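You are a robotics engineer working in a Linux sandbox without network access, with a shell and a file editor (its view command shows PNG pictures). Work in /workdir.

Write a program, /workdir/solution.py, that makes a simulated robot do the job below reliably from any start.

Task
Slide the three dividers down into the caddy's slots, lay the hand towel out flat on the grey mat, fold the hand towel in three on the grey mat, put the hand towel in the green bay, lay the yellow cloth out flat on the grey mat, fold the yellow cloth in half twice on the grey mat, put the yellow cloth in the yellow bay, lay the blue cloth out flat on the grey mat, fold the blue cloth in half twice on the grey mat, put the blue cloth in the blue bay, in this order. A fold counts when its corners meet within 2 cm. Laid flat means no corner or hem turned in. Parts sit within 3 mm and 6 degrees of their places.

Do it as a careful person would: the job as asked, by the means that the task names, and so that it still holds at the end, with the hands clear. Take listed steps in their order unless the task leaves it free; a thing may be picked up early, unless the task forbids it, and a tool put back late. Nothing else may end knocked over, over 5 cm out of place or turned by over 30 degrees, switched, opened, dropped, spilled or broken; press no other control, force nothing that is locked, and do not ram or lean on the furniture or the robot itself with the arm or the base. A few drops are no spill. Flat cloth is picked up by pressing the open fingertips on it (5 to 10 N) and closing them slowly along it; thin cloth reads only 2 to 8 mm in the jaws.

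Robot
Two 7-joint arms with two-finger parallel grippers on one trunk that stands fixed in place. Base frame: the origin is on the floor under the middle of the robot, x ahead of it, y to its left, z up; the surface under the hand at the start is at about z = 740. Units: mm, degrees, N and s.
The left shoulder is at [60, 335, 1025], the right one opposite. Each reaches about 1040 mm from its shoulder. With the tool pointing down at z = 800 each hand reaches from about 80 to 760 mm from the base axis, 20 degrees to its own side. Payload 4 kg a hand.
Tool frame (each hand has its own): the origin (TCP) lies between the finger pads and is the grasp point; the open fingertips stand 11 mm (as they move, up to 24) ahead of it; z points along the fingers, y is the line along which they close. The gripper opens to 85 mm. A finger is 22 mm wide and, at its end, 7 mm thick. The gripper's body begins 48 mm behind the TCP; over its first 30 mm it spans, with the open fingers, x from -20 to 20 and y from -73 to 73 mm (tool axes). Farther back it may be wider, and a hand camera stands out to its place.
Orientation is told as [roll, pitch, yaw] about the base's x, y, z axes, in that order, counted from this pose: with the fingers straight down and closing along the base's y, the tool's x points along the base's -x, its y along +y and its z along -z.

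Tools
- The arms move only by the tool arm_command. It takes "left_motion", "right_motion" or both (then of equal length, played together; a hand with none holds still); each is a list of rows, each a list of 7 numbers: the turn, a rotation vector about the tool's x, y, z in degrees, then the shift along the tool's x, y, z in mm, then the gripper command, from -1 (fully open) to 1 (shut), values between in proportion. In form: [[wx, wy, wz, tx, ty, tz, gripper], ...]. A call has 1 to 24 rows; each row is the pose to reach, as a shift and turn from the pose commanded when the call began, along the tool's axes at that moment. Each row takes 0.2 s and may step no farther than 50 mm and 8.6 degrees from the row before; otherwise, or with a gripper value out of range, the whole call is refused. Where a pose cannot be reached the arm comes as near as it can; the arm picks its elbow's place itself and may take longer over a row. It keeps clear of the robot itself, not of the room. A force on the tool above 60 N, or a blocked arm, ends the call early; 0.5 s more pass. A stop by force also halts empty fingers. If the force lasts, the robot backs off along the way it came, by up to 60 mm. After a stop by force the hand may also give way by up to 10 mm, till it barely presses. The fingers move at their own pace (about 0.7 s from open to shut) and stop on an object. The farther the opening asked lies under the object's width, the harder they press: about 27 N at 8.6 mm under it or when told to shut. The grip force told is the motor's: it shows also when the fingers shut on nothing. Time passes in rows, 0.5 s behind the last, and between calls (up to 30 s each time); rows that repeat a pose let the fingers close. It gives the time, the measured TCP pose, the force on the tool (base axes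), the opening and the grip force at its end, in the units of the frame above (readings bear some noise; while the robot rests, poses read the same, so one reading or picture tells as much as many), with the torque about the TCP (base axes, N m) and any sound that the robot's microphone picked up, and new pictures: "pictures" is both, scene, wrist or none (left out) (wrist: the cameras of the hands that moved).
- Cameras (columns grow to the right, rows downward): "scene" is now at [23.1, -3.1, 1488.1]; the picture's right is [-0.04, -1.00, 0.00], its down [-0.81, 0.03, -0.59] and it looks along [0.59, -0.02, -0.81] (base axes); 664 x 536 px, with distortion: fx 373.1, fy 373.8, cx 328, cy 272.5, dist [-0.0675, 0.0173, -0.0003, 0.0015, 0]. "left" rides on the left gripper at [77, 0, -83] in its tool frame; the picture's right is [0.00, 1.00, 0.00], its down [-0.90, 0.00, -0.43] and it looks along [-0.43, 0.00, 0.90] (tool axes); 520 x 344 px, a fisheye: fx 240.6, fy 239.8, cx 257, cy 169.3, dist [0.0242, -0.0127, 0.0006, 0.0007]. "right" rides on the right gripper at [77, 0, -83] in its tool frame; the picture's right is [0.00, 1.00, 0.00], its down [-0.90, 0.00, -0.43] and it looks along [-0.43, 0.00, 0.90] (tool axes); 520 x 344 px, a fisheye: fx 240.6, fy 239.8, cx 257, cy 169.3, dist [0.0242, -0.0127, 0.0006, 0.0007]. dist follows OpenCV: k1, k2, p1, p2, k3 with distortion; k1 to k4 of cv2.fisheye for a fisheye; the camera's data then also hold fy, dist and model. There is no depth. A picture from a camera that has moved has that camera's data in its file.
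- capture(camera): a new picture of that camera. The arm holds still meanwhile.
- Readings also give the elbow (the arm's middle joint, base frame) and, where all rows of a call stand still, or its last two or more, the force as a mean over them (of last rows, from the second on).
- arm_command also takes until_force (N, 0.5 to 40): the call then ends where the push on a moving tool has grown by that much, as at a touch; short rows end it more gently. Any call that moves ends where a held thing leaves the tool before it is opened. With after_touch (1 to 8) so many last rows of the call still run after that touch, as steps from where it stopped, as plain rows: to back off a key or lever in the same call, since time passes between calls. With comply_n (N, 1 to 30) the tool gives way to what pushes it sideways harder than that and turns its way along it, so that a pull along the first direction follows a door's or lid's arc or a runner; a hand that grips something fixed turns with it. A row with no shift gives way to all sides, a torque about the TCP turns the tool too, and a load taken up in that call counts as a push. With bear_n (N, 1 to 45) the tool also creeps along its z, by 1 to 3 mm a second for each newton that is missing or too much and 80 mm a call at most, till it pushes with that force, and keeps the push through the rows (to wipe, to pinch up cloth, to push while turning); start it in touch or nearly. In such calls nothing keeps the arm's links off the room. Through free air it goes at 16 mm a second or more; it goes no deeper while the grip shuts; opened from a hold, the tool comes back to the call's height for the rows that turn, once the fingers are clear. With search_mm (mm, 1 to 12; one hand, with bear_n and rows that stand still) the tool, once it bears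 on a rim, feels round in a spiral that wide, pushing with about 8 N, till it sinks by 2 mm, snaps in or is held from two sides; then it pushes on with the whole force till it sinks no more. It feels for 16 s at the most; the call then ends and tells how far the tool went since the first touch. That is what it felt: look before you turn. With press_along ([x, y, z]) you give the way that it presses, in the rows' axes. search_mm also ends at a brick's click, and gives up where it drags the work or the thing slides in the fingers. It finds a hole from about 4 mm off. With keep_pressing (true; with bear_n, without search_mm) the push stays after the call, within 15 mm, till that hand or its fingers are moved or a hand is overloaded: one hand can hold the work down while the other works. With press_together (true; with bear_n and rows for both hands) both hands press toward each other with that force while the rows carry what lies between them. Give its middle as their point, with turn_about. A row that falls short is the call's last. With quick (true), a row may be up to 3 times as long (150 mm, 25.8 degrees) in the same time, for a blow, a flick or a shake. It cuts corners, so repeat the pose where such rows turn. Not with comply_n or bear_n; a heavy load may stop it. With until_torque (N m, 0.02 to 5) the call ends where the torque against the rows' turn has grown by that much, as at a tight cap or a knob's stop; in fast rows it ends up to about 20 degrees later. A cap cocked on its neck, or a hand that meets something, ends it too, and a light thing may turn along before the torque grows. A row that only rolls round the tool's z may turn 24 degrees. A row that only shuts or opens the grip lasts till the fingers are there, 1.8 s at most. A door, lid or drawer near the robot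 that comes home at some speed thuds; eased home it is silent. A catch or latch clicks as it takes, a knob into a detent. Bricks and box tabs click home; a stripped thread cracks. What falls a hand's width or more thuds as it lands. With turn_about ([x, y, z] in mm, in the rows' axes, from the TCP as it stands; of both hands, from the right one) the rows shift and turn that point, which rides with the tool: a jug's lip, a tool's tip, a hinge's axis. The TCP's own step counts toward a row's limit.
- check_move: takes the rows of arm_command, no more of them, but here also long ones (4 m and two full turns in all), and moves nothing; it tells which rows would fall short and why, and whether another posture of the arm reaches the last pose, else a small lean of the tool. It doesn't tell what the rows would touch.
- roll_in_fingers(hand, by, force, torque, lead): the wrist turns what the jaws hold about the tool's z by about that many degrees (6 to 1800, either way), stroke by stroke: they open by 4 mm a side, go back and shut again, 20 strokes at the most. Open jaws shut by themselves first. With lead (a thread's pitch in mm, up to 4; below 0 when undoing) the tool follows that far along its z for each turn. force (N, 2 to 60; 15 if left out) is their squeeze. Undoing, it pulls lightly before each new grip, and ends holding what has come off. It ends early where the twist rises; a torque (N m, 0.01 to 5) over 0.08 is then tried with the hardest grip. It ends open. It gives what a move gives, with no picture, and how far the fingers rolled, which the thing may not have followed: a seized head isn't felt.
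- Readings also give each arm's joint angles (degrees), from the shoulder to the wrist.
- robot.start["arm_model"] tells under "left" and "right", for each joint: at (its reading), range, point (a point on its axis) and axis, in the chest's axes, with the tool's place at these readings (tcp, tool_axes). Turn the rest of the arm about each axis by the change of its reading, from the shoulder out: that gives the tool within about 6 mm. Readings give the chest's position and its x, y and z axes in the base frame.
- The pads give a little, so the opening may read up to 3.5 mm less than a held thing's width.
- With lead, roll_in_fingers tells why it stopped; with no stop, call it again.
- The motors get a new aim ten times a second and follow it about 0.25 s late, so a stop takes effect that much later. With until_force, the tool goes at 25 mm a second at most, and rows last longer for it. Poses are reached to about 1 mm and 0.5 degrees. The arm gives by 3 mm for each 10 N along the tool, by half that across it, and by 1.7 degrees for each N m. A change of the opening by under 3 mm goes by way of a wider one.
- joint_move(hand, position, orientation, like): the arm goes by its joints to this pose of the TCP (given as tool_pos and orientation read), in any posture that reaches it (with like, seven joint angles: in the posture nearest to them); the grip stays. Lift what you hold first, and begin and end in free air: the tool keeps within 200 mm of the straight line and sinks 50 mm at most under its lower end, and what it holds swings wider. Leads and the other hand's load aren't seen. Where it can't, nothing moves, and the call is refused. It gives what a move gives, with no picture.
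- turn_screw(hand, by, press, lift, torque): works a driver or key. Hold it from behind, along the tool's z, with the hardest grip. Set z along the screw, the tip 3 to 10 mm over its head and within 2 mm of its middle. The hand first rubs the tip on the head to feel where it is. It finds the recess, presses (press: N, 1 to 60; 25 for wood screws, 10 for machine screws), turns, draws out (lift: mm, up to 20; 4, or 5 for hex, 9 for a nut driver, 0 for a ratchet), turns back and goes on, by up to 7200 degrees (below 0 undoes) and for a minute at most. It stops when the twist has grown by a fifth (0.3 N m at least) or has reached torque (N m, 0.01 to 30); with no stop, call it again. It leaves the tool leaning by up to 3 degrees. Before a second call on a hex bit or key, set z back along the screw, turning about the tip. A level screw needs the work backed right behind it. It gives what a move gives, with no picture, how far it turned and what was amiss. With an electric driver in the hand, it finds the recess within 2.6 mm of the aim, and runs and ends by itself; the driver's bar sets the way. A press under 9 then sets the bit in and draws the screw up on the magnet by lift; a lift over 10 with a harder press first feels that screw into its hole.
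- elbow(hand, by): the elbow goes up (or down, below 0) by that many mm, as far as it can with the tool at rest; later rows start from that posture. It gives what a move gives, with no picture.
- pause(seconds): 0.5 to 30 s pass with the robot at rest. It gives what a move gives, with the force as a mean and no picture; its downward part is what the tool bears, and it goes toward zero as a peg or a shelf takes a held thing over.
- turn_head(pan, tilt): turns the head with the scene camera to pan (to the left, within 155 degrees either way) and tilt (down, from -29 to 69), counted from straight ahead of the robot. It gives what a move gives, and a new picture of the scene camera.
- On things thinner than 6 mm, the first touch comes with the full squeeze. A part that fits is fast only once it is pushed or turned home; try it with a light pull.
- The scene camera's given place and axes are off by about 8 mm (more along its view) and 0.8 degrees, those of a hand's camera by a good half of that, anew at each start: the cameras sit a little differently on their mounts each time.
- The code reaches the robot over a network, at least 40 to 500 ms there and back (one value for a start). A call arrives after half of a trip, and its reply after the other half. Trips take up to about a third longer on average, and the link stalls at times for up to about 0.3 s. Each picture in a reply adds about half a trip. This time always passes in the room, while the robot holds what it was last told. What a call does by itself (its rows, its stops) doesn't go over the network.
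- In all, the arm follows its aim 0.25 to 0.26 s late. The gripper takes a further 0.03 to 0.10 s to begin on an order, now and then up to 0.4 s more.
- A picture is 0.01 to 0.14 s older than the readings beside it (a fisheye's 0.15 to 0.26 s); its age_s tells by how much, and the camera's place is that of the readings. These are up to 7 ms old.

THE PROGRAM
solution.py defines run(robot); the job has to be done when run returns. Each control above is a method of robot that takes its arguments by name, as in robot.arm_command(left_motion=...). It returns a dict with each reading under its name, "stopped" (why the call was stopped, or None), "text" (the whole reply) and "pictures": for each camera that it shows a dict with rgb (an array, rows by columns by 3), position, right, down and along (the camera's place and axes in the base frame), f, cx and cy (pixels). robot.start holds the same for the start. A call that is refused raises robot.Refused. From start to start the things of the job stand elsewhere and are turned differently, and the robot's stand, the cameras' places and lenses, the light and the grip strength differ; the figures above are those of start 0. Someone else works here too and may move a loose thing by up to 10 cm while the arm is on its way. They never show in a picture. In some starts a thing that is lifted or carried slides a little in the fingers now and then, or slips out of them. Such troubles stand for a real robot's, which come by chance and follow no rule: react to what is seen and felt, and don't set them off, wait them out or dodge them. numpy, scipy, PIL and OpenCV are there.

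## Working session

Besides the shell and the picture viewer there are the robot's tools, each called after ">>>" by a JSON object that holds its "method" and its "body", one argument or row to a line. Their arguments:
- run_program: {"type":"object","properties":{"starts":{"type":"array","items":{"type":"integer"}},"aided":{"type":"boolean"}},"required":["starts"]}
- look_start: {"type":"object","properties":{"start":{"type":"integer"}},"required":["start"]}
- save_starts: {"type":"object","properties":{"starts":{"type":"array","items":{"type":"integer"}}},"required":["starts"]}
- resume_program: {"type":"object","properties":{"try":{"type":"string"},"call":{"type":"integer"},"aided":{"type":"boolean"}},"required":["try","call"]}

Start 0 reads:
clock: 0.0
left_tool_pos: [515.3, 173.1, 1021.2]
left_orientation: [0.0, 0.0, 0.0]
left_contact_force: [0.5, 0.4, -0.4]
left_wrist_torque: [-0.01, 0.06, 0.03]
left_width: 85.1
left_grasp_force: 0.0
left_joint angles: [-2.3, 28.9, -34.9, 78.3, 16.4, 77.8, 147.3]
left_elbow: [259.3, 344.2, 1394.8]
right_tool_pos: [434.0, -151.9, 1060.9]
right_orientation: [0.0, 0.0, 0.0]
right_contact_force: [-0.1, 0.4, 0.0]
right_wrist_torque: [0.02, 0.0, 0.0]
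right_width: 85.1
right_grasp_force: 0.1
right_joint angles: [-5.5, 19.6, -43.4, 85.6, 13.5, 80.2, 141.4]
right_elbow: [196.5, -349.0, 1422.0]
chest position: [-0.0, 0.2, 1025.0]
chest axes: [[1.0, 0.0, 0.0], [0.0, 1.0, 0.0], [0.0, 0.0, 1.0]]
head pan, tilt: [-2.2, 54.1]
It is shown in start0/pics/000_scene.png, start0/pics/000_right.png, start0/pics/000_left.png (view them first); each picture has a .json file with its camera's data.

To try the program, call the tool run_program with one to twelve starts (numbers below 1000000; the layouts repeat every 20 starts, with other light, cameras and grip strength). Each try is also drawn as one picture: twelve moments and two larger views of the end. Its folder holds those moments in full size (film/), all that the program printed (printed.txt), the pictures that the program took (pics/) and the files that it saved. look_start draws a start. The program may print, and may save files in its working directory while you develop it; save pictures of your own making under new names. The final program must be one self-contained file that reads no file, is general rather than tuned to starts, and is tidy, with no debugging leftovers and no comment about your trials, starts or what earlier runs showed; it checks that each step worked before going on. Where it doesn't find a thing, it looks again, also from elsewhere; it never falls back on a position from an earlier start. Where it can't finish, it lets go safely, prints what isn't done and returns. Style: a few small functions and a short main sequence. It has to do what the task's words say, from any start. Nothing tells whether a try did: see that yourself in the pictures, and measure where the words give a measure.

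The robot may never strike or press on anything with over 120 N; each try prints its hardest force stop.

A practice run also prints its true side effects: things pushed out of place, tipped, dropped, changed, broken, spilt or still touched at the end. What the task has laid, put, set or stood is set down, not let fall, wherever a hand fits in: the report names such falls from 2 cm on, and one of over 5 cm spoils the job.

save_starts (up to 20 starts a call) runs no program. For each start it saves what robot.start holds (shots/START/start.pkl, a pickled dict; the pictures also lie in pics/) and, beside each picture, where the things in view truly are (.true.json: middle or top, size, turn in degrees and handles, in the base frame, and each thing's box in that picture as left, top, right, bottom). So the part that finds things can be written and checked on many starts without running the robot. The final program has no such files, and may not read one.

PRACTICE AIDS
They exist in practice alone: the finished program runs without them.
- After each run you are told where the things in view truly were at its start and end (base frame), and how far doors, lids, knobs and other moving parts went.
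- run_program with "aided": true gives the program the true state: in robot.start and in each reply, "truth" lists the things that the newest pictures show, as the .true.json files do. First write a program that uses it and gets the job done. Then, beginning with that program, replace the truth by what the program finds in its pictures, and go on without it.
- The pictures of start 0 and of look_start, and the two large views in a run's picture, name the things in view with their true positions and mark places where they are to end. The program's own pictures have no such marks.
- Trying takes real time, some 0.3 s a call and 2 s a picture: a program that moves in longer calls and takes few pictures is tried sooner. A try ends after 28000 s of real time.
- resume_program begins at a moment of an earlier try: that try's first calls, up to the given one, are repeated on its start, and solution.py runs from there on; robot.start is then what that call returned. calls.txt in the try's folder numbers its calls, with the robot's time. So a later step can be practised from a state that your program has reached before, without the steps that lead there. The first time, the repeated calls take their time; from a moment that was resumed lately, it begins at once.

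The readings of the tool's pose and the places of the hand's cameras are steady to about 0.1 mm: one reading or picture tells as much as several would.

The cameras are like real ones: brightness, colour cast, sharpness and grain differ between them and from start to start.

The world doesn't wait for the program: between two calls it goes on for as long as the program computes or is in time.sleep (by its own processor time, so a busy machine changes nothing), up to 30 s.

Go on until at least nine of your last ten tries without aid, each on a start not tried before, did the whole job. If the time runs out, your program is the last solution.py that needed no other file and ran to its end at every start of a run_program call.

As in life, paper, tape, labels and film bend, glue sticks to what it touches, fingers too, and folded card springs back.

```bash
cd /workdir; ls -laR . | head -50; cat start0/pics/*.json; nproc; free -g; python3 -c "import cv2, scipy, numpy; print(cv2.__version__, scipy.__version__, numpy.__version__)"
```

```text
.:
total 16
drwxr-xr-x  4 agent agent 4096 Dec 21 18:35 .
drwxr-xr-x 22 root  root  4096 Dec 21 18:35 ..
drwxr-xr-x  2 agent agent 4096 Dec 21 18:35 pics
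drwxr-xr-x  3 agent agent 4096 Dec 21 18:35 start0

./pics:
total 8
drwxr-xr-x 2 agent agent 4096 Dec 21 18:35 .
drwxr-xr-x 4 agent agent 4096 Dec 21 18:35 ..

./start0:
total 12
drwxr-xr-x 3 agent agent 4096 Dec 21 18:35 .
drwxr-xr-x 4 agent agent 4096 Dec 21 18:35 ..
drwxr-xr-x 2 agent agent 4096 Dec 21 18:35 pics

./start0/pics:
total 916
drwxr-xr-x 2 agent agent   4096 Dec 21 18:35 .
drwxr-xr-x 3 agent agent   4096 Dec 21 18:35 ..
-rw-r--r-- 1 agent agent    267 Jan  1  1970 000_left.json
-rw-r--r-- 1 agent agent 232146 Jan  1  1970 000_left.png
-rw-r--r-- 1 agent agent    267 Jan  1  1970 000_right.json
-rw-r--r-- 1 agent agent 241889 Jan  1  1970 000_right.png
-rw-r--r-- 1 agent agent    274 Jan  1  1970 000_scene.json
-rw-r--r-- 1 agent agent 435468 Jan  1  1970 000_scene.png
{"position": [439.4, 173.4, 1102.6], "right": [-0.0, 1.0, 0.0004], "down": [0.9032, -0.0002, 0.4291], "along": [0.4291, 0.0004, -0.9032], "f": 240.6, "cx": 257.0, "cy": 169.3, "fy": 239.8, "dist": [0.0242, -0.0127, 0.0006, 0.0007], "model": "fisheye", "age_s": 0.158}{"position": [356.4, -152.1, 1143.9], "right": [0.0, 1.0, 0.0007], "down": [0.9034, -0.0003, 0.4289], "along": [0.4289, 0.0007, -0.9034], "f": 240.6, "cx": 257.0, "cy": 169.3, "fy": 239.8, "dist": [0.0242, -0.0127, 0.0006, 0.0007], "model": "fisheye", "age_s": 0.194}{"position": [23.1, -3.1, 1488.1], "right": [-0.0379, -0.9993, 0.0], "down": [-0.8091, 0.0307, -0.5868], "along": [0.5864, -0.0223, -0.8097], "f": 373.1, "cx": 328.0, "cy": 272.5, "fy": 373.8, "dist": [-0.0675, 0.0173, -0.0003, 0.0015, 0], "model": "radial", "age_s": 0.092}2
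               total        used        free      shared  buff/cache   available
Mem:               3           0           3           0           0           3
Swap:              0           0           0
4.12.0 1.16.1 2.3.5
```

View /workdir/start0/pics/000_scene.png

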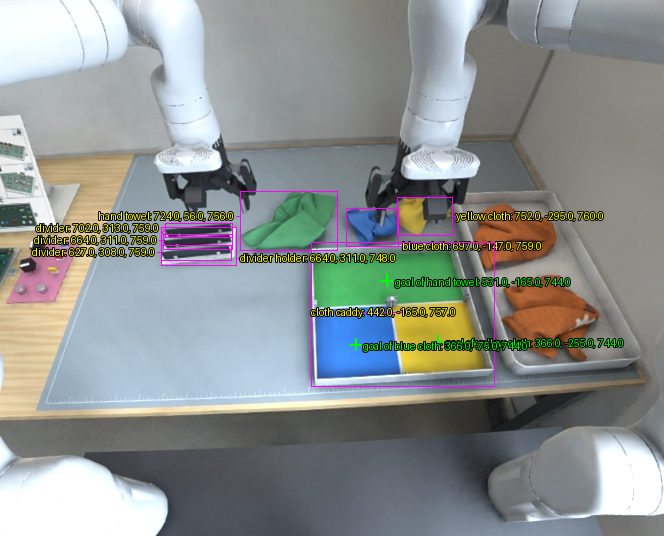

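View /workdir/start0/pics/000_right.png

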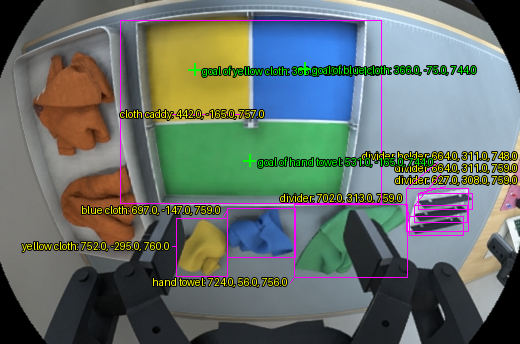

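View /workdir/start0/pics/000_left.png

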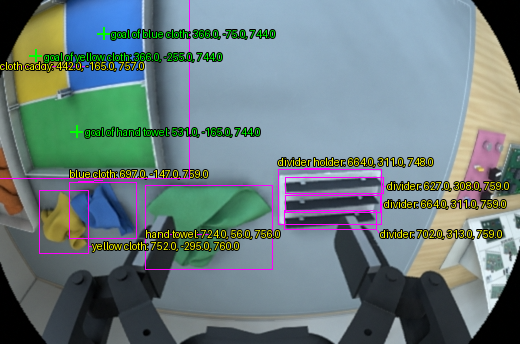

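>>> {"method": "save_starts", "body": {
  "starts": [0,1,2,3,4,5,6,7,8,9,10,11,12,13,14,15,16,17,18,19]
}}

```text
shots/0: start.pkl, pics/000_scene.true.json, pics/000_right.true.json, pics/000_left.true.json
shots/1: start.pkl, pics/000_scene.true.json, pics/000_right.true.json, pics/000_left.true.json
shots/2: start.pkl, pics/000_scene.true.json, pics/000_right.true.json, pics/000_left.true.json
shots/3: start.pkl, pics/000_scene.true.json, pics/000_right.true.json, pics/000_left.true.json
shots/4: start.pkl, pics/000_scene.true.json, pics/000_right.true.json, pics/000_left.true.json
shots/5: start.pkl, pics/000_scene.true.json, pics/000_right.true.json, pics/000_left.true.json
shots/6: start.pkl, pics/000_scene.true.json, pics/000_right.true.json, pics/000_left.true.json
shots/7: start.pkl, pics/000_scene.true.json, pics/000_right.true.json, pics/000_left.true.json
shots/8: start.pkl, pics/000_scene.true.json, pics/000_right.true.json, pics/000_left.true.json
shots/9: start.pkl, pics/000_scene.true.json, pics/000_right.true.json, pics/000_left.true.json
shots/10: start.pkl, pics/000_scene.true.json, pics/000_right.true.json, pics/000_left.true.json
shots/11: start.pkl, pics/000_scene.true.json, pics/000_right.true.json, pics/000_left.true.json
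shots/12: start.pkl, pics/000_scene.true.json, pics/000_right.true.json, pics/000_left.true.json
shots/13: start.pkl, pics/000_scene.true.json, pics/000_right.true.json, pics/000_left.true.json
shots/14: start.pkl, pics/000_scene.true.json, pics/000_right.true.json, pics/000_left.true.json
shots/15: start.pkl, pics/000_scene.true.json, pics/000_right.true.json, pics/000_left.true.json
shots/16: start.pkl, pics/000_scene.true.json, pics/000_right.true.json, pics/000_left.true.json
shots/17: start.pkl, pics/000_scene.true.json, pics/000_right.true.json, pics/000_left.true.json
shots/18: start.pkl, pics/000_scene.true.json, pics/000_right.true.json, pics/000_left.true.json
shots/19: start.pkl, pics/000_scene.true.json, pics/000_right.true.json, pics/000_left.true.json
```

>>> {"method": "look_start", "body": {
  "start": 1
}}

```text
clock: 0.0
left_tool_pos: [317.7, 562.5, 1069.6]
left_orientation: [0.0, 0.0, 0.0]
left_contact_force: [0.1, -0.4, -0.6]
left_wrist_torque: [-0.01, -0.03, 0.02]
left_width: 85.3
left_grasp_force: 0.0
left_joint angles: [-37.4, 5.3, 5.4, 96.6, -0.5, 78.2, -137.1]
left_elbow: [88.1, 358.1, 1443.7]
right_tool_pos: [547.0, -306.8, 985.9]
right_orientation: [0.0, -0.1, 0.0]
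right_contact_force: [-0.8, 0.1, -0.2]
right_wrist_torque: [-0.03, -0.03, -0.02]
right_width: 85.2
right_grasp_force: 0.0
right_joint angles: [-30.2, 39.7, -60.5, 81.1, 34.5, 78.9, 149.1]
right_elbow: [283.8, -470.9, 1350.6]
chest position: [0.1, -0.1, 1024.9]
chest axes: [[1.0, 0.0004, 0.0], [-0.0004, 1.0, 0.0], [0.0, 0.0, 1.0]]
head pan, tilt: [-2.1, 57.1]
pictures: runs/002_start1/pics/000_scene.png, runs/002_start1/pics/000_right.png, runs/002_start1/pics/000_left.png
```

```bash
cd /workdir; cat shots/0/pics/000_scene.true.json; echo; cat shots/1/pics/000_scene.true.json; echo; python3 -c "
import pickle
d=pickle.load(open('shots/0/start.pkl','rb'))
for k,v in d.items():
    if k=='pictures':
        for c,p in v.items(): print(c,{a:(b if a!='rgb' else b.shape) for a,b in p.items()})
    else: print(k,':',v)
"; ls shots/0/pics; pip list 2>/dev/null
```

```text
{"time_s": 0.0, "things": [{"name": "divider", "centre": [627.0, 308.0, 759.0], "size": [172.0, 3.0, 30.0], "yaw": -86.0, "tilt": 0, "foot_top_z": [744.0, 774.0], "box": [161, 245, 231, 260]}, {"name": "divider", "centre": [664.0, 311.0, 759.0], "size": [172.0, 3.0, 30.0], "yaw": -86.0, "tilt": 0, "foot_top_z": [744.0, 774.0], "box": [163, 234, 232, 249]}, {"name": "divider", "centre": [702.0, 313.0, 759.0], "size": [172.0, 3.0, 30.0], "yaw": -86.0, "tilt": 0, "foot_top_z": [744.0, 774.0], "box": [165, 223, 232, 237]}, {"name": "hand towel", "centre": [724.0, 56.0, 756.0], "corners": [[634.0, 150.0, 762.0], [821.0, -64.0, 744.0], [841.0, 17.0, 743.0], [688.0, 204.0, 743.0]], "top_z": 783.0, "box": [240, 191, 337, 250]}, {"name": "grey mat", "top": [660.0, -40.0, 740.0], "size": [1260.0, 820.0], "yaw": 90.0}, {"name": "green bay", "top": [531.0, -165.0, 744.0], "size": [354.0, 148.0], "yaw": -90.0}, {"name":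 "yellow cloth", "centre": [752.0, -295.0, 760.0], "corners": [[667.0, -271.0, 741.0], [750.0, -383.0, 741.0], [830.0, -292.0, 751.0], [722.0, -223.0, 760.0]], "top_z": 813.0, "box": [397, 197, 452, 235]}, {"name": "yellow bay", "top": [366.0, -255.0, 744.0], "size": [174.0, 174.0], "yaw": -90.0}, {"name": "blue cloth", "centre": [697.0, -147.0, 759.0], "corners": [[636.0, -115.0, 742.0], [673.0, -214.0, 760.0], [743.0, -189.0, 758.0], [752.0, -83.0, 750.0]], "top_z": 798.0, "box": [346, 208, 398, 246]}, {"name": "blue bay", "top": [366.0, -75.0, 744.0], "size": [174.0, 174.0], "yaw": -90.0}, {"name": "cloth caddy", "centre": [442.0, -165.0, 757.0], "size": [362.0, 334.0, 34.0], "yaw": -90.0, "tilt": 0, "foot_top_z": [740.0, 774.0], "box": [311, 242, 494, 386]}, {"name": "divider holder", "centre": [664.0, 311.0, 748.0], "size": [190.0, 104.0, 17.0], "yaw": -86.0, "tilt": 0, "foot_top_z": [740.0, 757.0], "box": [161, 227, 236, 265]}]}
{"time_s": 0.0, "things": [{"name": "divider", "centre": [627.0, 328.0, 759.0], "size": [172.0, 3.0, 30.0], "yaw": -86.0, "tilt": 0, "foot_top_z": [744.0, 774.0], "box": [188, 233, 244, 243]}, {"name": "divider", "centre": [665.0, 331.0, 759.0], "size": [172.0, 3.0, 30.0], "yaw": -86.0, "tilt": 0, "foot_top_z": [744.0, 774.0], "box": [190, 224, 245, 235]}, {"name": "divider", "centre": [703.0, 334.0, 759.0], "size": [172.0, 3.0, 30.0], "yaw": -86.0, "tilt": 0, "foot_top_z": [744.0, 774.0], "box": [191, 215, 246, 226]}, {"name": "hand towel", "centre": [724.0, 56.0, 756.0], "corners": [[634.0, 150.0, 762.0], [821.0, -64.0, 744.0], [841.0, 17.0, 743.0], [688.0, 204.0, 743.0]], "top_z": 783.0, "box": [258, 191, 336, 237]}, {"name": "grey mat", "top": [660.0, -40.0, 740.0], "size": [1260.0, 820.0], "yaw": 90.0}, {"name": "green bay", "top": [532.0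, -165.0, 744.0], "size": [354.0, 148.0], "yaw": -90.0}, {"name": "yellow cloth", "centre": [753.0, -295.0, 760.0], "corners": [[667.0, -270.0, 741.0], [751.0, -382.0, 741.0], [831.0, -292.0, 751.0], [722.0, -223.0, 760.0]], "top_z": 813.0, "box": [384, 190, 428, 228]}, {"name": "yellow bay", "top": [366.0, -255.0, 744.0], "size": [174.0, 174.0], "yaw": -90.0}, {"name": "blue cloth", "centre": [697.0, -147.0, 759.0], "corners": [[637.0, -114.0, 742.0], [673.0, -213.0, 760.0], [744.0, -189.0, 758.0], [752.0, -83.0, 750.0]], "top_z": 798.0, "box": [343, 205, 385, 236]}, {"name": "blue bay", "top": [366.0, -75.0, 744.0], "size": [174.0, 174.0], "yaw": -90.0}, {"name": "cloth caddy", "centre": [442.0, -165.0, 757.0], "size": [362.0, 334.0, 34.0], "yaw": -90.0, "tilt": 0, "foot_top_z": [740.0, 774.0], "box": [314, 235, 456, 345]}, {"name": "orange t-shirt", "centre": [635.0, -509.0, 770.0], "corners": [[536.0, -418.0, 751.0], [601.0, -618.0, 752.0], [746.0, -544.0, 749.0], [697.0, -430.0, 775.0]], "top_z": 817.0, "box": [444, 204, 511, 258]}, {"name": "shirt basket", "centre": [520.0, -525.0, 765.0], "size": [280.0, 500.0, 50.0], "yaw": -90.0, "tilt": 0, "foot_top_z": [740.0, 790.0], "box": [428, 194, 573, 341]}, {"name": "orange t-shirt", "centre": [396.0, -517.0, 766.0], "corners": [[316.0, -458.0, 754.0], [389.0, -631.0, 764.0], [502.0, -588.0, 759.0], [478.0, -440.0, 746.0]], "top_z": 814.0, "box": [463, 262, 541, 331]}, {"name": "control knob", "centre": [541.0, 687.0, 752.0], "size": [20.0, 20.0, 16.0], "yaw": -90.0, "tilt": 0, "foot_top_z": [744.0, 760.0], "box": [95, 261, 104, 268]}, {"name": "control knob", "centre": [541.0, 743.0, 752.0], "size": [20.0, 20.0, 16.0], "yaw": -90.0, "tilt": 0, "foot_top_z": [744.0, 760.0], "box": [78, 261, 87, 269]}]}
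stopped : None
text : clock: 0.0
left_tool_pos: [515.3, 173.1, 1021.2]
left_orientation: [0.0, 0.0, 0.0]
left_contact_force: [0.5, 0.4, -0.4]
left_wrist_torque: [-0.01, 0.06, 0.03]
left_width: 85.1
left_grasp_force: 0.0
left_joint angles: [-2.3, 28.9, -34.9, 78.3, 16.4, 77.8, 147.3]
left_elbow: [259.3, 344.2, 1394.8]
right_tool_pos: [434.0, -151.9, 1060.9]
right_orientation: [0.0, 0.0, 0.0]
right_contact_force: [-0.1, 0.4, 0.0]
right_wrist_torque: [0.02, 0.0, 0.0]
right_width: 85.1
right_grasp_force: 0.1
right_joint angles: [-5.5, 19.6, -43.4, 85.6, 13.5, 80.2, 141.4]
right_elbow: [196.5, -349.0, 1422.0]
chest position: [-0.0, 0.2, 1025.0]
chest axes: [[1.0, 0.0, 0.0], [0.0, 1.0, 0.0], [0.0, 0.0, 1.0]]
head pan, tilt: [-2.2, 54.1]
clock : 0.0
left_tool_pos : [515.3, 173.1, 1021.2]
left_orientation : [0.0, 0.0, 0.0]
left_contact_force : [0.5, 0.4, -0.4]
left_wrist_torque : [-0.01, 0.06, 0.03]
left_width : 85.1
left_grasp_force : 0.0
left_joint angles : [-2.3, 28.9, -34.9, 78.3, 16.4, 77.8, 147.3]
left_elbow : [259.3, 344.2, 1394.8]
right_tool_pos : [434.0, -151.9, 1060.9]
right_orientation : [0.0, 0.0, 0.0]
right_contact_force : [-0.1, 0.4, 0.0]
right_wrist_torque : [0.02, 0.0, 0.0]
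right_width : 85.1
right_grasp_force : 0.1
right_joint angles : [-5.5, 19.6, -43.4, 85.6, 13.5, 80.2, 141.4]
right_elbow : [196.5, -349.0, 1422.0]
chest position : [-0.0, 0.2, 1025.0]
chest axes : [[1.0, 0.0, 0.0], [0.0, 1.0, 0.0], [0.0, 0.0, 1.0]]
head pan, tilt : [-2.2, 54.1]
scene {'position': array([  23.1,   -3.1, 1488.1]), 'right': array([-0.0379, -0.9993,  0.    ]), 'down': array([-0.8091,  0.0307, -0.5868]), 'along': array([ 0.5864, -0.0223, -0.8097]), 'f': 373.1, 'cx': 328.0, 'cy': 272.5, 'fy': 373.8, 'dist': array([-0.0675,  0.0173, -0.0003,  0.0015,  0.    ]), 'model': 'radial', 'age_s': 0.092, 'rgb': (536, 664, 3)}
right {'position': array([ 356.4, -152.1, 1143.9]), 'right': array([0.e+00, 1.e+00, 7.e-04]), 'down': array([ 9.034e-01, -3.000e-04,  4.289e-01]), 'along': array([ 4.289e-01,  7.000e-04, -9.034e-01]), 'f': 240.6, 'cx': 257.0, 'cy': 169.3, 'fy': 239.8, 'dist': array([ 0.0242, -0.0127,  0.0006,  0.0007]), 'model': 'fisheye', 'age_s': 0.194, 'rgb': (344, 520, 3)}
left {'position': array([ 439.4,  173.4, 1102.6]), 'right': array([-0.e+00,  1.e+00,  4.e-04]), 'down': array([ 9.032e-01, -2.000e-04,  4.291e-01]), 'along': array([ 4.291e-01,  4.000e-04, -9.032e-01]), 'f': 240.6, 'cx': 257.0, 'cy': 169.3, 'fy': 239.8, 'dist': array([ 0.0242, -0.0127,  0.0006,  0.0007]), 'model': 'fisheye', 'age_s': 0.158, 'rgb': (344, 520, 3)}
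arm_model : {'left': {'at': [-2.32, 28.87, -34.91, 78.32, 16.41, 77.83, 147.33], 'range': [[-175.0, 175.0], [-126.0, 126.0], [-175.0, 175.0], [2.0, 145.0], [-175.0, 175.0], [-117.0, 117.0], [-175.0, 175.0]], 'point': [[60.0, 330.0, -128.4], [59.8, 335.4, 0.0], [161.0, 345.9, 184.2], [259.5, 344.6, 370.2], [428.1, 229.3, 328.2], [515.2, 173.3, 305.9], [515.1, 173.1, 138.4]], 'axis': [[0.0, 0.0, -1.0], [-0.0405, 0.9992, 0.0], [0.4824, 0.0196, 0.8757], [0.4675, 0.8397, -0.2763], [0.8231, -0.5275, -0.2104], [0.5396, 0.8419, -0.0001], [0.0003, -0.0004, -1.0]], 'slides': [False, False, False, False, False, False, False], 'tcp': [515.2, 173.0, -3.6], 'tool_axes': [[-1.0, -0.0003, -0.0003], [-0.0003, 1.0, -0.0004], [0.0003, -0.0004, -1.0]]}, 'right': {'at': [-5.45, 19.59, -43.35, 85.61, 13.51, 80.15, 141.45], 'range': [[-175.0, 175.0], [-126.0, 126.0], [-175.0, 175.0], [2.0, 145.0], [-175.0, 175.0], [-117.0, 117.0], [-175.0, 175.0]], 'point': [[60.0, -330.0, -128.4], [59.5, -335.4, 0.0], [129.1, -348.4, 198.2], [195.7, -350.1, 397.9], [352.6, -217.1, 363.7], [434.1, -151.9, 345.6], [434.0, -151.8, 178.1]], 'axis': [[0.0, 0.0, 1.0], [0.0951, 0.9955, 0.0], [-0.3338, 0.0319, -0.9421], [-0.5747, 0.7853, 0.2302], [-0.7705, -0.614, 0.171], [-0.6232, 0.7821, 0.0], [0.0, 0.0, 1.0]], 'slides': [False, False, False, False, False, False, False], 'tcp': [434.0, -151.8, 36.1], 'tool_axes': [[-1.0, 0.0, 0.0], [0.0, 1.0, 0.0], [0.0, 0.0, -1.0]]}}
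000_left.json
000_left.png
000_left.true.json
000_right.json
000_right.png
000_right.true.json
000_scene.json
000_scene.png
000_scene.true.json
```

View /workdir/runs/002_start1/pics/000_scene.png

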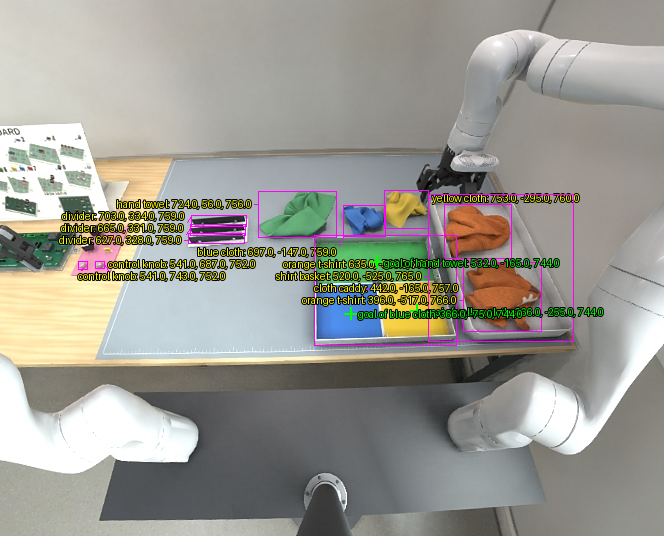

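```bash
cd /workdir; mkdir -p tools view; python3 -c "
import pickle, json, numpy as np, cv2
ims=[]
for s in range(20):
    d=pickle.load(open(f'shots/{s}/start.pkl','rb'))
    t={}
    for c in ['scene','left','right']:
        for th in json.load(open(f'shots/{s}/pics/000_{c}.true.json'))['things']:
            t[(th['name'],tuple(th.get('centre',th.get('top'))))]=th
    print('== start',s, 'L',d['left_tool_pos'],'R',d['right_tool_pos'],d['head pan, tilt'], 'f',d['pictures']['scene']['f'],d['pictures']['scene']['rgb'].shape,d['pictures']['scene']['model'],d['pictures']['scene']['position'],d['pictures']['left']['f'],d['pictures']['left']['rgb'].shape,d['pictures']['left']['model'])
    for k,th in sorted(t.items()):
        if th['name'] in ('cloth caddy','divider holder','hand towel','yellow cloth','blue cloth','grey mat','shirt basket','green bay','yellow bay','blue bay'):
            print('   ',th['name'],k[1],th.get('yaw'),th.get('size'),th.get('corners',''),th.get('top_z',''))
    im=d['pictures']['scene']['rgb']
    ims.append(cv2.resize(im,(498,402),interpolation=cv2.INTER_AREA))
for j in range(2):
    rows=[np.hstack(ims[j*12+i*4:j*12+i*4+4]) for i in range(3) if len(ims[j*12+i*4:j*12+i*4+4])==4]
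    cv2.imwrite(f'view/all{j}.png',np.vstack(rows)[:,:,::-1])
"
```

```text
== start 0 L [515.3, 173.1, 1021.2] R [434.0, -151.9, 1060.9] [-2.2, 54.1] f 373.1 (536, 664, 3) radial [  23.1   -3.1 1488.1] 240.6 (344, 520, 3) fisheye
    blue bay (366.0, -75.0, 744.0) -90.0 [174.0, 174.0]  
    blue cloth (697.0, -147.0, 759.0) None None [[636.0, -115.0, 742.0], [673.0, -214.0, 760.0], [743.0, -189.0, 758.0], [752.0, -83.0, 750.0]] 798.0
    cloth caddy (442.0, -165.0, 757.0) -90.0 [362.0, 334.0, 34.0]  
    divider holder (664.0, 311.0, 748.0) -86.0 [190.0, 104.0, 17.0]  
    green bay (531.0, -165.0, 744.0) -90.0 [354.0, 148.0]  
    grey mat (660.0, -40.0, 740.0) 90.0 [1260.0, 820.0]  
    hand towel (724.0, 56.0, 756.0) None None [[634.0, 150.0, 762.0], [821.0, -64.0, 744.0], [841.0, 17.0, 743.0], [688.0, 204.0, 743.0]] 783.0
    yellow bay (366.0, -255.0, 744.0) -90.0 [174.0, 174.0]  
    yellow cloth (752.0, -295.0, 760.0) None None [[667.0, -271.0, 741.0], [750.0, -383.0, 741.0], [830.0, -292.0, 751.0], [722.0, -223.0, 760.0]] 813.0
== start 1 L [317.7, 562.5, 1069.6] R [547.0, -306.8, 985.9] [-2.1, 57.1] f 300.6 (536, 664, 3) radial [  21.8   -2.9 1480.5] 240.6 (344, 520, 3) fisheye
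    blue bay (366.0, -75.0, 744.0) -90.0 [174.0, 174.0]  
    blue cloth (697.0, -147.0, 759.0) None None [[637.0, -114.0, 742.0], [673.0, -213.0, 760.0], [744.0, -189.0, 758.0], [752.0, -83.0, 750.0]] 798.0
    cloth caddy (442.0, -165.0, 757.0) -90.0 [362.0, 334.0, 34.0]  
    green bay (532.0, -165.0, 744.0) -90.0 [354.0, 148.0]  
    grey mat (660.0, -40.0, 740.0) 90.0 [1260.0, 820.0]  
    hand towel (724.0, 56.0, 756.0) None None [[634.0, 150.0, 762.0], [821.0, -64.0, 744.0], [841.0, 17.0, 743.0], [688.0, 204.0, 743.0]] 783.0
    shirt basket (520.0, -525.0, 765.0) -90.0 [280.0, 500.0, 50.0]  
    yellow bay (366.0, -255.0, 744.0) -90.0 [174.0, 174.0]  
    yellow cloth (753.0, -295.0, 760.0) None None [[667.0, -270.0, 741.0], [751.0, -382.0, 741.0], [831.0, -292.0, 751.0], [722.0, -223.0, 760.0]] 813.0
== start 2 L [408.8, 648.7, 1002.3] R [472.1, -269.2, 1082.8] [-4.0, 61.8] f 309.5 (536, 664, 3) radial [  13.3   -4.8 1478. ] 240.6 (344, 520, 3) fisheye
    blue bay (366.0, -75.0, 744.0) -90.0 [174.0, 174.0]  
    blue cloth (697.0, -147.0, 759.0) None None [[637.0, -114.0, 742.0], [673.0, -213.0, 760.0], [744.0, -189.0, 758.0], [752.0, -83.0, 750.0]] 798.0
    cloth caddy (442.0, -165.0, 757.0) -90.0 [362.0, 334.0, 34.0]  
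    green bay (532.0, -165.0, 744.0) -90.0 [354.0, 148.0]  
    grey mat (660.0, -40.0, 740.0) 90.0 [1260.0, 820.0]  
    hand towel (724.0, 56.0, 756.0) None None [[634.0, 150.0, 762.0], [821.0, -64.0, 744.0], [841.0, 17.0, 743.0], [688.0, 204.0, 743.0]] 783.0
    yellow bay (366.0, -255.0, 744.0) -90.0 [174.0, 174.0]  
    yellow cloth (753.0, -295.0, 760.0) None None [[667.0, -270.0, 741.0], [751.0, -382.0, 741.0], [831.0, -292.0, 751.0], [722.0, -223.0, 760.0]] 813.0
== start 3 L [441.5, 610.9, 1057.0] R [465.5, -280.7, 1037.8] [-7.0, 66.6] f 271.5 (536, 664, 3) radial [   6.3   -7.6 1472.5] 240.6 (344, 520, 3) fisheye
    blue bay (316.0, -125.0, 744.0) -90.0 [174.0, 174.0]  
    blue cloth (647.0, -197.0, 759.0) None None [[587.0, -164.0, 742.0], [623.0, -263.0, 760.0], [694.0, -239.0, 758.0], [702.0, -133.0, 750.0]] 798.0
    cloth caddy (392.0, -215.0, 757.0) -90.0 [362.0, 334.0, 34.0]  
    green bay (482.0, -215.0, 744.0) -90.0 [354.0, 148.0]  
    grey mat (610.0, -90.0, 740.0) 90.0 [1260.0, 820.0]  
    hand towel (674.0, 6.0, 756.0) None None [[584.0, 100.0, 762.0], [771.0, -114.0, 744.0], [791.0, -33.0, 743.0], [638.0, 154.0, 743.0]] 783.0
    yellow bay (316.0, -305.0, 744.0) -90.0 [174.0, 174.0]  
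    yellow cloth (703.0, -345.0, 760.0) None None [[617.0, -320.0, 741.0], [701.0, -432.0, 741.0], [781.0, -342.0, 751.0], [672.0, -273.0, 760.0]] 813.0
== start 4 L [319.1, 562.9, 1054.2] R [488.4, -238.5, 1054.2] [-3.4, 48.2] f 278.5 (536, 664, 3) radial [  29.5   -5.  1496.6] 240.6 (344, 520, 3) fisheye
    blue bay (366.0, -75.0, 744.0) -90.0 [174.0, 174.0]  
    blue cloth (697.0, -147.0, 759.0) None None [[637.0, -114.0, 742.0], [673.0, -213.0, 760.0], [744.0, -189.0, 758.0], [752.0, -83.0, 750.0]] 798.0
    cloth caddy (442.0, -165.0, 757.0) -90.0 [362.0, 334.0, 34.0]  
    green bay (532.0, -165.0, 744.0) -90.0 [354.0, 148.0]  
    grey mat (660.0, -40.0, 740.0) 90.0 [1260.0, 820.0]  
    hand towel (724.0, 56.0, 756.0) None None [[634.0, 150.0, 762.0], [821.0, -64.0, 744.0], [841.0, 17.0, 743.0], [688.0, 204.0, 743.0]] 783.0
    shirt basket (520.0, -525.0, 765.0) -90.0 [280.0, 500.0, 50.0]  
    yellow bay (366.0, -255.0, 744.0) -90.0 [174.0, 174.0]  
    yellow cloth (753.0, -295.0, 760.0) None None [[667.0, -270.0, 741.0], [751.0, -382.0, 741.0], [831.0, -292.0, 751.0], [722.0, -223.0, 760.0]] 813.0
== start 5 L [490.4, 234.7, 989.8] R [478.7, -257.8, 1050.2] [-1.8, 50.9] f 355.4 (536, 664, 3) radial [  26.7   -2.7 1492.5] 240.6 (344, 520, 3) fisheye
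    blue bay (366.0, -75.0, 744.0) -90.0 [174.0, 174.0]  
    blue cloth (697.0, -147.0, 759.0) None None [[637.0, -114.0, 742.0], [673.0, -213.0, 760.0], [744.0, -189.0, 758.0], [752.0, -83.0, 750.0]] 798.0
    cloth caddy (442.0, -165.0, 757.0) -90.0 [362.0, 334.0, 34.0]  
    divider holder (665.0, 351.0, 748.0) -90.0 [190.0, 104.0, 17.0]  
    green bay (532.0, -165.0, 744.0) -90.0 [354.0, 148.0]  
    grey mat (660.0, -40.0, 740.0) 90.0 [1260.0, 820.0]  
    hand towel (724.0, 56.0, 756.0) None None [[634.0, 150.0, 762.0], [821.0, -64.0, 744.0], [841.0, 17.0, 743.0], [688.0, 204.0, 743.0]] 783.0
    shirt basket (520.0, -525.0, 765.0) -90.0 [280.0, 500.0, 50.0]  
    yellow bay (366.0, -255.0, 744.0) -90.0 [174.0, 174.0]  
    yellow cloth (753.0, -295.0, 760.0) None None [[667.0, -270.0, 741.0], [751.0, -382.0, 741.0], [831.0, -292.0, 751.0], [722.0, -223.0, 760.0]] 813.0
== start 6 L [317.8, 564.9, 1053.5] R [434.6, -150.1, 1070.8] [-4.4, 52.1] f 352.5 (536, 664, 3) radial [  25.2   -6.2 1490.8] 240.6 (344, 520, 3) fisheye
    blue bay (366.0, -75.0, 744.0) -90.0 [174.0, 174.0]  
    blue cloth (697.0, -147.0, 759.0) None None [[636.0, -115.0, 742.0], [673.0, -214.0, 760.0], [743.0, -189.0, 758.0], [752.0, -83.0, 750.0]] 798.0
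    cloth caddy (442.0, -165.0, 757.0) -90.0 [362.0, 334.0, 34.0]  
    green bay (531.0, -165.0, 744.0) -90.0 [354.0, 148.0]  
    grey mat (660.0, -40.0, 740.0) 90.0 [1260.0, 820.0]  
    hand towel (724.0, 56.0, 756.0) None None [[634.0, 150.0, 762.0], [821.0, -64.0, 744.0], [841.0, 17.0, 743.0], [688.0, 204.0, 743.0]] 783.0
    yellow bay (366.0, -255.0, 744.0) -90.0 [174.0, 174.0]  
    yellow cloth (752.0, -295.0, 760.0) None None [[667.0, -271.0, 741.0], [750.0, -383.0, 741.0], [830.0, -292.0, 751.0], [722.0, -223.0, 760.0]] 813.0
== start 7 L [489.4, 236.6, 1021.4] R [509.8, -188.1, 1028.5] [-1.7, 49.1] f 310.3 (536, 664, 3) radial [  28.6   -2.5 1495.2] 240.6 (344, 520, 3) fisheye
    blue bay (366.0, -75.0, 744.0) -90.0 [174.0, 174.0]  
    blue cloth (697.0, -147.0, 759.0) None None [[636.0, -115.0, 742.0], [673.0, -214.0, 760.0], [743.0, -189.0, 758.0], [752.0, -83.0, 750.0]] 798.0
    cloth caddy (442.0, -165.0, 757.0) -90.0 [362.0, 334.0, 34.0]  
    divider holder (665.0, 353.0, 748.0) -100.0 [190.0, 104.0, 17.0]  
    green bay (531.0, -165.0, 744.0) -90.0 [354.0, 148.0]  
    grey mat (660.0, -40.0, 740.0) 90.0 [1260.0, 820.0]  
    hand towel (724.0, 56.0, 756.0) None None [[634.0, 150.0, 762.0], [821.0, -64.0, 744.0], [841.0, 17.0, 743.0], [688.0, 204.0, 743.0]] 783.0
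    shirt basket (520.0, -525.0, 765.0) -90.0 [280.0, 500.0, 50.0]  
    yellow bay (366.0, -255.0, 744.0) -90.0 [174.0, 174.0]  
    yellow cloth (752.0, -295.0, 760.0) None None [[667.0, -271.0, 741.0], [750.0, -383.0, 741.0], [830.0, -292.0, 751.0], [722.0, -223.0, 760.0]] 813.0
== start 8 L [516.7, 168.5, 990.9] R [492.8, -229.9, 1022.8] [-4.2, 61.6] f 333.6 (536, 664, 3) radial [  13.6   -5.1 1478.3] 240.6 (344, 520, 3) fisheye
    blue bay (366.0, -75.0, 744.0) -90.0 [174.0, 174.0]  
    blue cloth (697.0, -147.0, 759.0) None None [[637.0, -114.0, 742.0], [673.0, -213.0, 760.0], [744.0, -189.0, 758.0], [752.0, -83.0, 750.0]] 798.0
    cloth caddy (442.0, -165.0, 757.0) -90.0 [362.0, 334.0, 34.0]  
    divider holder (674.0, 315.0, 748.0) -78.0 [190.0, 104.0, 17.0]  
    green bay (532.0, -165.0, 744.0) -90.0 [354.0, 148.0]  
    grey mat (660.0, -40.0, 740.0) 90.0 [1260.0, 820.0]  
    hand towel (724.0, 56.0, 756.0) None None [[634.0, 150.0, 762.0], [821.0, -64.0, 744.0], [841.0, 17.0, 743.0], [688.0, 204.0, 743.0]] 783.0
    shirt basket (520.0, -525.0, 765.0) -90.0 [280.0, 500.0, 50.0]  
    yellow bay (366.0, -255.0, 744.0) -90.0 [174.0, 174.0]  
    yellow cloth (753.0, -295.0, 760.0) None None [[667.0, -270.0, 741.0], [751.0, -382.0, 741.0], [831.0, -292.0, 751.0], [722.0, -223.0, 760.0]] 813.0
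== start 9 L [517.4, 165.5, 1004.1] R [474.4, -265.3, 1072.4] [-2.6, 50.6] f 315.4 (536, 664, 3) radial [  27.    -3.9 1493.1] 240.6 (344, 520, 3) fisheye
    blue bay (366.0, -75.0, 744.0) -90.0 [174.0, 174.0]  
    blue cloth (697.0, -147.0, 759.0) None None [[637.0, -114.0, 742.0], [673.0, -213.0, 760.0], [744.0, -189.0, 758.0], [752.0, -83.0, 750.0]] 798.0
    cloth caddy (442.0, -165.0, 757.0) -90.0 [362.0, 334.0, 34.0]  
    divider holder (677.0, 378.0, 748.0) -96.0 [190.0, 104.0, 17.0]  
    green bay (532.0, -165.0, 744.0) -90.0 [354.0, 148.0]  
    grey mat (660.0, -40.0, 740.0) 90.0 [1260.0, 820.0]  
    hand towel (724.0, 56.0, 756.0) None None [[634.0, 150.0, 762.0], [821.0, -64.0, 744.0], [841.0, 17.0, 743.0], [688.0, 204.0, 743.0]] 783.0
    shirt basket (520.0, -525.0, 765.0) -90.0 [280.0, 500.0, 50.0]  
    yellow bay (366.0, -255.0, 744.0) -90.0 [174.0, 174.0]  
    yellow cloth (753.0, -295.0, 760.0) None None [[667.0, -270.0, 741.0], [751.0, -382.0, 741.0], [831.0, -292.0, 751.0], [722.0, -223.0, 760.0]] 813.0
== start 10 L [505.3, 200.3, 1041.1] R [544.9, -256.6, 979.7] [-5.0, 63.8] f 278.5 (536, 664, 3) radial [  10.6   -5.8 1475.7] 240.6 (344, 520, 3) fisheye
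    blue bay (366.0, -75.0, 744.0) -90.0 [174.0, 174.0]  
    blue cloth (697.0, -147.0, 759.0) None None [[636.0, -115.0, 742.0], [673.0, -214.0, 760.0], [743.0, -189.0, 758.0], [752.0, -83.0, 750.0]] 798.0
    cloth caddy (442.0, -165.0, 757.0) -90.0 [362.0, 334.0, 34.0]  
    divider holder (665.0, 347.0, 748.0) -95.0 [190.0, 104.0, 17.0]  
    green bay (531.0, -165.0, 744.0) -90.0 [354.0, 148.0]  
    grey mat (660.0, -40.0, 740.0) 90.0 [1260.0, 820.0]  
    hand towel (724.0, 56.0, 756.0) None None [[634.0, 150.0, 762.0], [821.0, -64.0, 744.0], [841.0, 17.0, 743.0], [688.0, 204.0, 743.0]] 783.0
    shirt basket (520.0, -525.0, 765.0) -90.0 [280.0, 500.0, 50.0]  
    yellow bay (366.0, -255.0, 744.0) -90.0 [174.0, 174.0]  
    yellow cloth (752.0, -295.0, 760.0) None None [[667.0, -271.0, 741.0], [750.0, -383.0, 741.0], [830.0, -292.0, 751.0], [722.0, -223.0, 760.0]] 813.0
== start 11 L [413.2, 644.0, 994.8] R [406.7, -214.6, 1083.5] [-1.6, 51.2] f 297.7 (536, 664, 3) radial [  26.4   -2.3 1492.2] 240.6 (344, 520, 3) fisheye
    blue bay (366.0, -75.0, 744.0) -90.0 [174.0, 174.0]  
    blue cloth (697.0, -147.0, 759.0) None None [[637.0, -114.0, 742.0], [673.0, -213.0, 760.0], [744.0, -189.0, 758.0], [752.0, -83.0, 750.0]] 798.0
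    cloth caddy (442.0, -165.0, 757.0) -90.0 [362.0, 334.0, 34.0]  
    green bay (532.0, -165.0, 744.0) -90.0 [354.0, 148.0]  
    grey mat (660.0, -40.0, 740.0) 90.0 [1260.0, 820.0]  
    hand towel (724.0, 56.0, 756.0) None None [[634.0, 150.0, 762.0], [821.0, -64.0, 744.0], [841.0, 17.0, 743.0], [688.0, 204.0, 743.0]] 783.0
    yellow bay (366.0, -255.0, 744.0) -90.0 [174.0, 174.0]  
    yellow cloth (753.0, -295.0, 760.0) None None [[667.0, -270.0, 741.0], [751.0, -382.0, 741.0], [831.0, -292.0, 751.0], [722.0, -223.0, 760.0]] 813.0
== start 12 L [496.3, 221.4, 1052.7] R [530.3, -273.1, 977.8] [-2.5, 54.4] f 361.9 (536, 664, 3) radial [  22.7   -3.4 1487.6] 240.6 (344, 520, 3) fisheye
    blue bay (366.0, -75.0, 744.0) -90.0 [174.0, 174.0]  
    blue cloth (697.0, -147.0, 759.0) None None [[636.0, -115.0, 742.0], [673.0, -214.0, 760.0], [743.0, -189.0, 758.0], [752.0, -83.0, 750.0]] 798.0
    cloth caddy (442.0, -165.0, 757.0) -90.0 [362.0, 334.0, 34.0]  
    divider holder (666.0, 389.0, 748.0) -77.0 [190.0, 104.0, 17.0]  
    green bay (531.0, -165.0, 744.0) -90.0 [354.0, 148.0]  
    grey mat (660.0, -40.0, 740.0) 90.0 [1260.0, 820.0]  
    hand towel (724.0, 56.0, 756.0) None None [[634.0, 150.0, 762.0], [821.0, -64.0, 744.0], [841.0, 17.0, 743.0], [688.0, 204.0, 743.0]] 783.0
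    shirt basket (520.0, -525.0, 765.0) -90.0 [280.0, 500.0, 50.0]  
    yellow bay (366.0, -255.0, 744.0) -90.0 [174.0, 174.0]  
    yellow cloth (752.0, -295.0, 760.0) None None [[667.0, -271.0, 741.0], [750.0, -383.0, 741.0], [830.0, -292.0, 751.0], [722.0, -223.0, 760.0]] 813.0
== start 13 L [441.4, 128.9, 1063.0] R [498.3, -217.4, 1025.1] [-4.4, 56.5] f 313.0 (536, 664, 3) radial [  20.1   -5.9 1484.8] 240.6 (344, 520, 3) fisheye
    blue bay (366.0, -75.0, 744.0) -90.0 [174.0, 174.0]  
    blue cloth (697.0, -147.0, 759.0) None None [[637.0, -114.0, 742.0], [673.0, -213.0, 760.0], [744.0, -189.0, 758.0], [752.0, -83.0, 750.0]] 798.0
    cloth caddy (442.0, -165.0, 757.0) -90.0 [362.0, 334.0, 34.0]  
    divider holder (673.0, 334.0, 748.0) -85.0 [190.0, 104.0, 17.0]  
    green bay (532.0, -165.0, 744.0) -90.0 [354.0, 148.0]  
    grey mat (660.0, -40.0, 740.0) 90.0 [1260.0, 820.0]  
    hand towel (724.0, 56.0, 756.0) None None [[634.0, 150.0, 762.0], [821.0, -64.0, 744.0], [841.0, 17.0, 743.0], [688.0, 204.0, 743.0]] 783.0
    shirt basket (520.0, -525.0, 765.0) -90.0 [280.0, 500.0, 50.0]  
    yellow bay (366.0, -255.0, 744.0) -90.0 [174.0, 174.0]  
    yellow cloth (753.0, -295.0, 760.0) None None [[667.0, -270.0, 741.0], [751.0, -382.0, 741.0], [831.0, -292.0, 751.0], [722.0, -223.0, 760.0]] 813.0
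== start 14 L [515.7, 170.8, 1016.5] R [499.7, -214.1, 985.6] [-3.5, 55.5] f 340.1 (536, 664, 3) radial [  21.4   -4.8 1486.2] 240.6 (344, 520, 3) fisheye
    blue bay (366.0, -75.0, 744.0) -90.0 [174.0, 174.0]  
    blue cloth (697.0, -147.0, 759.0) None None [[637.0, -114.0, 742.0], [673.0, -213.0, 760.0], [744.0, -189.0, 758.0], [752.0, -83.0, 750.0]] 798.0
    cloth caddy (442.0, -165.0, 757.0) -90.0 [362.0, 334.0, 34.0]  
    divider holder (667.0, 378.0, 748.0) -104.0 [190.0, 104.0, 17.0]  
    green bay (532.0, -165.0, 744.0) -90.0 [354.0, 148.0]  
    grey mat (660.0, -40.0, 740.0) 90.0 [1260.0, 820.0]  
    hand towel (724.0, 56.0, 756.0) None None [[634.0, 150.0, 762.0], [821.0, -64.0, 744.0], [841.0, 17.0, 743.0], [688.0, 204.0, 743.0]] 783.0
    shirt basket (520.0, -525.0, 765.0) -90.0 [280.0, 500.0, 50.0]  
    yellow bay (366.0, -255.0, 744.0) -90.0 [174.0, 174.0]  
    yellow cloth (753.0, -295.0, 760.0) None None [[667.0, -270.0, 741.0], [751.0, -382.0, 741.0], [831.0, -292.0, 751.0], [722.0, -223.0, 760.0]] 813.0
== start 15 L [500.8, 211.2, 1050.0] R [473.5, -266.9, 1063.7] [-3.4, 55.1] f 335.0 (536, 664, 3) radial [  21.9   -4.7 1486.7] 240.6 (344, 520, 3) fisheye
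    blue bay (366.0, -75.0, 744.0) -90.0 [174.0, 174.0]  
    blue cloth (697.0, -147.0, 759.0) None None [[637.0, -114.0, 742.0], [673.0, -213.0, 760.0], [744.0, -189.0, 758.0], [752.0, -83.0, 750.0]] 798.0
    cloth caddy (442.0, -165.0, 757.0) -90.0 [362.0, 334.0, 34.0]  
    divider holder (670.0, 366.0, 748.0) -64.0 [190.0, 104.0, 17.0]  
    green bay (532.0, -165.0, 744.0) -90.0 [354.0, 148.0]  
    grey mat (660.0, -40.0, 740.0) 90.0 [1260.0, 820.0]  
    hand towel (724.0, 56.0, 756.0) None None [[634.0, 150.0, 762.0], [821.0, -64.0, 744.0], [841.0, 17.0, 743.0], [688.0, 204.0, 743.0]] 783.0
    shirt basket (520.0, -525.0, 765.0) -90.0 [280.0, 500.0, 50.0]  
    yellow bay (366.0, -255.0, 744.0) -90.0 [174.0, 174.0]  
    yellow cloth (753.0, -295.0, 760.0) None None [[667.0, -270.0, 741.0], [751.0, -382.0, 741.0], [831.0, -292.0, 751.0], [722.0, -223.0, 760.0]] 813.0
== start 16 L [519.7, 158.9, 1022.2] R [507.9, -193.2, 989.9] [-3.6, 59.1] f 360.0 (536, 664, 3) radial [  16.9   -4.6 1481.4] 240.6 (344, 520, 3) fisheye
    blue bay (366.0, -75.0, 744.0) -90.0 [174.0, 174.0]  
    blue cloth (697.0, -147.0, 759.0) None None [[636.0, -115.0, 742.0], [673.0, -214.0, 760.0], [743.0, -189.0, 758.0], [752.0, -83.0, 750.0]] 798.0
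    cloth caddy (442.0, -165.0, 757.0) -90.0 [362.0, 334.0, 34.0]  
    divider holder (673.0, 387.0, 748.0) -101.0 [190.0, 104.0, 17.0]  
    green bay (531.0, -165.0, 744.0) -90.0 [354.0, 148.0]  
    grey mat (660.0, -40.0, 740.0) 90.0 [1260.0, 820.0]  
    hand towel (724.0, 56.0, 756.0) None None [[634.0, 150.0, 762.0], [821.0, -64.0, 744.0], [841.0, 17.0, 743.0], [688.0, 204.0, 743.0]] 783.0
    shirt basket (520.0, -525.0, 765.0) -90.0 [280.0, 500.0, 50.0]  
    yellow bay (366.0, -255.0, 744.0) -90.0 [174.0, 174.0]  
    yellow cloth (752.0, -295.0, 760.0) None None [[667.0, -271.0, 741.0], [750.0, -383.0, 741.0], [830.0, -292.0, 751.0], [722.0, -223.0, 760.0]] 813.0
== start 17 L [487.4, 240.5, 1042.0] R [483.3, -249.0, 1055.4] [-1.9, 59.3] f 310.9 (536, 664, 3) radial [  16.8   -2.4 1481.2] 240.6 (344, 520, 3) fisheye
    blue bay (366.0, -75.0, 744.0) -90.0 [174.0, 174.0]  
    blue cloth (697.0, -147.0, 759.0) None None [[637.0, -114.0, 742.0], [673.0, -213.0, 760.0], [744.0, -189.0, 758.0], [752.0, -83.0, 750.0]] 798.0
    cloth caddy (442.0, -165.0, 757.0) -90.0 [362.0, 334.0, 34.0]  
    divider holder (671.0, 322.0, 748.0) -81.0 [190.0, 104.0, 17.0]  
    green bay (532.0, -165.0, 744.0) -90.0 [354.0, 148.0]  
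    grey mat (660.0, -40.0, 740.0) 90.0 [1260.0, 820.0]  
    hand towel (724.0, 56.0, 756.0) None None [[634.0, 150.0, 762.0], [821.0, -64.0, 744.0], [841.0, 17.0, 743.0], [688.0, 204.0, 743.0]] 783.0
    shirt basket (520.0, -525.0, 765.0) -90.0 [280.0, 500.0, 50.0]  
    yellow bay (366.0, -255.0, 744.0) -90.0 [174.0, 174.0]  
    yellow cloth (753.0, -295.0, 760.0) None None [[667.0, -270.0, 741.0], [751.0, -382.0, 741.0], [831.0, -292.0, 751.0], [722.0, -223.0, 760.0]] 813.0
== start 18 L [412.6, 645.0, 979.1] R [420.0, -187.4, 1082.7] [-3.0, 60.5] f 296.3 (536, 664, 3) radial [  15.2   -3.7 1479.7] 240.6 (344, 520, 3) fisheye
    blue bay (366.0, -75.0, 744.0) -90.0 [174.0, 174.0]  
    blue cloth (697.0, -147.0, 759.0) None None [[637.0, -114.0, 742.0], [673.0, -213.0, 760.0], [744.0, -189.0, 758.0], [752.0, -83.0, 750.0]] 798.0
    cloth caddy (442.0, -165.0, 757.0) -90.0 [362.0, 334.0, 34.0]  
    green bay (532.0, -165.0, 744.0) -90.0 [354.0, 148.0]  
    grey mat (660.0, -40.0, 740.0) 90.0 [1260.0, 820.0]  
    hand towel (724.0, 56.0, 756.0) None None [[634.0, 150.0, 762.0], [821.0, -64.0, 744.0], [841.0, 17.0, 743.0], [688.0, 204.0, 743.0]] 783.0
    yellow bay (366.0, -255.0, 744.0) -90.0 [174.0, 174.0]  
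    yellow cloth (753.0, -295.0, 760.0) None None [[667.0, -270.0, 741.0], [751.0, -382.0, 741.0], [831.0, -292.0, 751.0], [722.0, -223.0, 760.0]] 813.0
== start 19 L [408.8, 648.6, 1005.4] R [483.4, -248.5, 993.4] [-4.6, 54.6] f 285.9 (536, 664, 3) radial [  22.3   -6.3 1487.3] 240.6 (344, 520, 3) fisheye
    blue bay (366.0, -75.0, 744.0) -90.0 [174.0, 174.0]  
    blue cloth (697.0, -147.0, 759.0) None None [[636.0, -115.0, 742.0], [673.0, -214.0, 760.0], [743.0, -189.0, 758.0], [752.0, -83.0, 750.0]] 798.0
    cloth caddy (442.0, -165.0, 757.0) -90.0 [362.0, 334.0, 34.0]  
    green bay (531.0, -165.0, 744.0) -90.0 [354.0, 148.0]  
    grey mat (660.0, -40.0, 740.0) 90.0 [1260.0, 820.0]  
    hand towel (724.0, 56.0, 756.0) None None [[634.0, 150.0, 762.0], [821.0, -64.0, 744.0], [841.0, 17.0, 743.0], [688.0, 204.0, 743.0]] 783.0
    yellow bay (366.0, -255.0, 744.0) -90.0 [174.0, 174.0]  
    yellow cloth (752.0, -295.0, 760.0) None None [[667.0, -271.0, 741.0], [750.0, -383.0, 741.0], [830.0, -292.0, 751.0], [722.0, -223.0, 760.0]] 813.0
```

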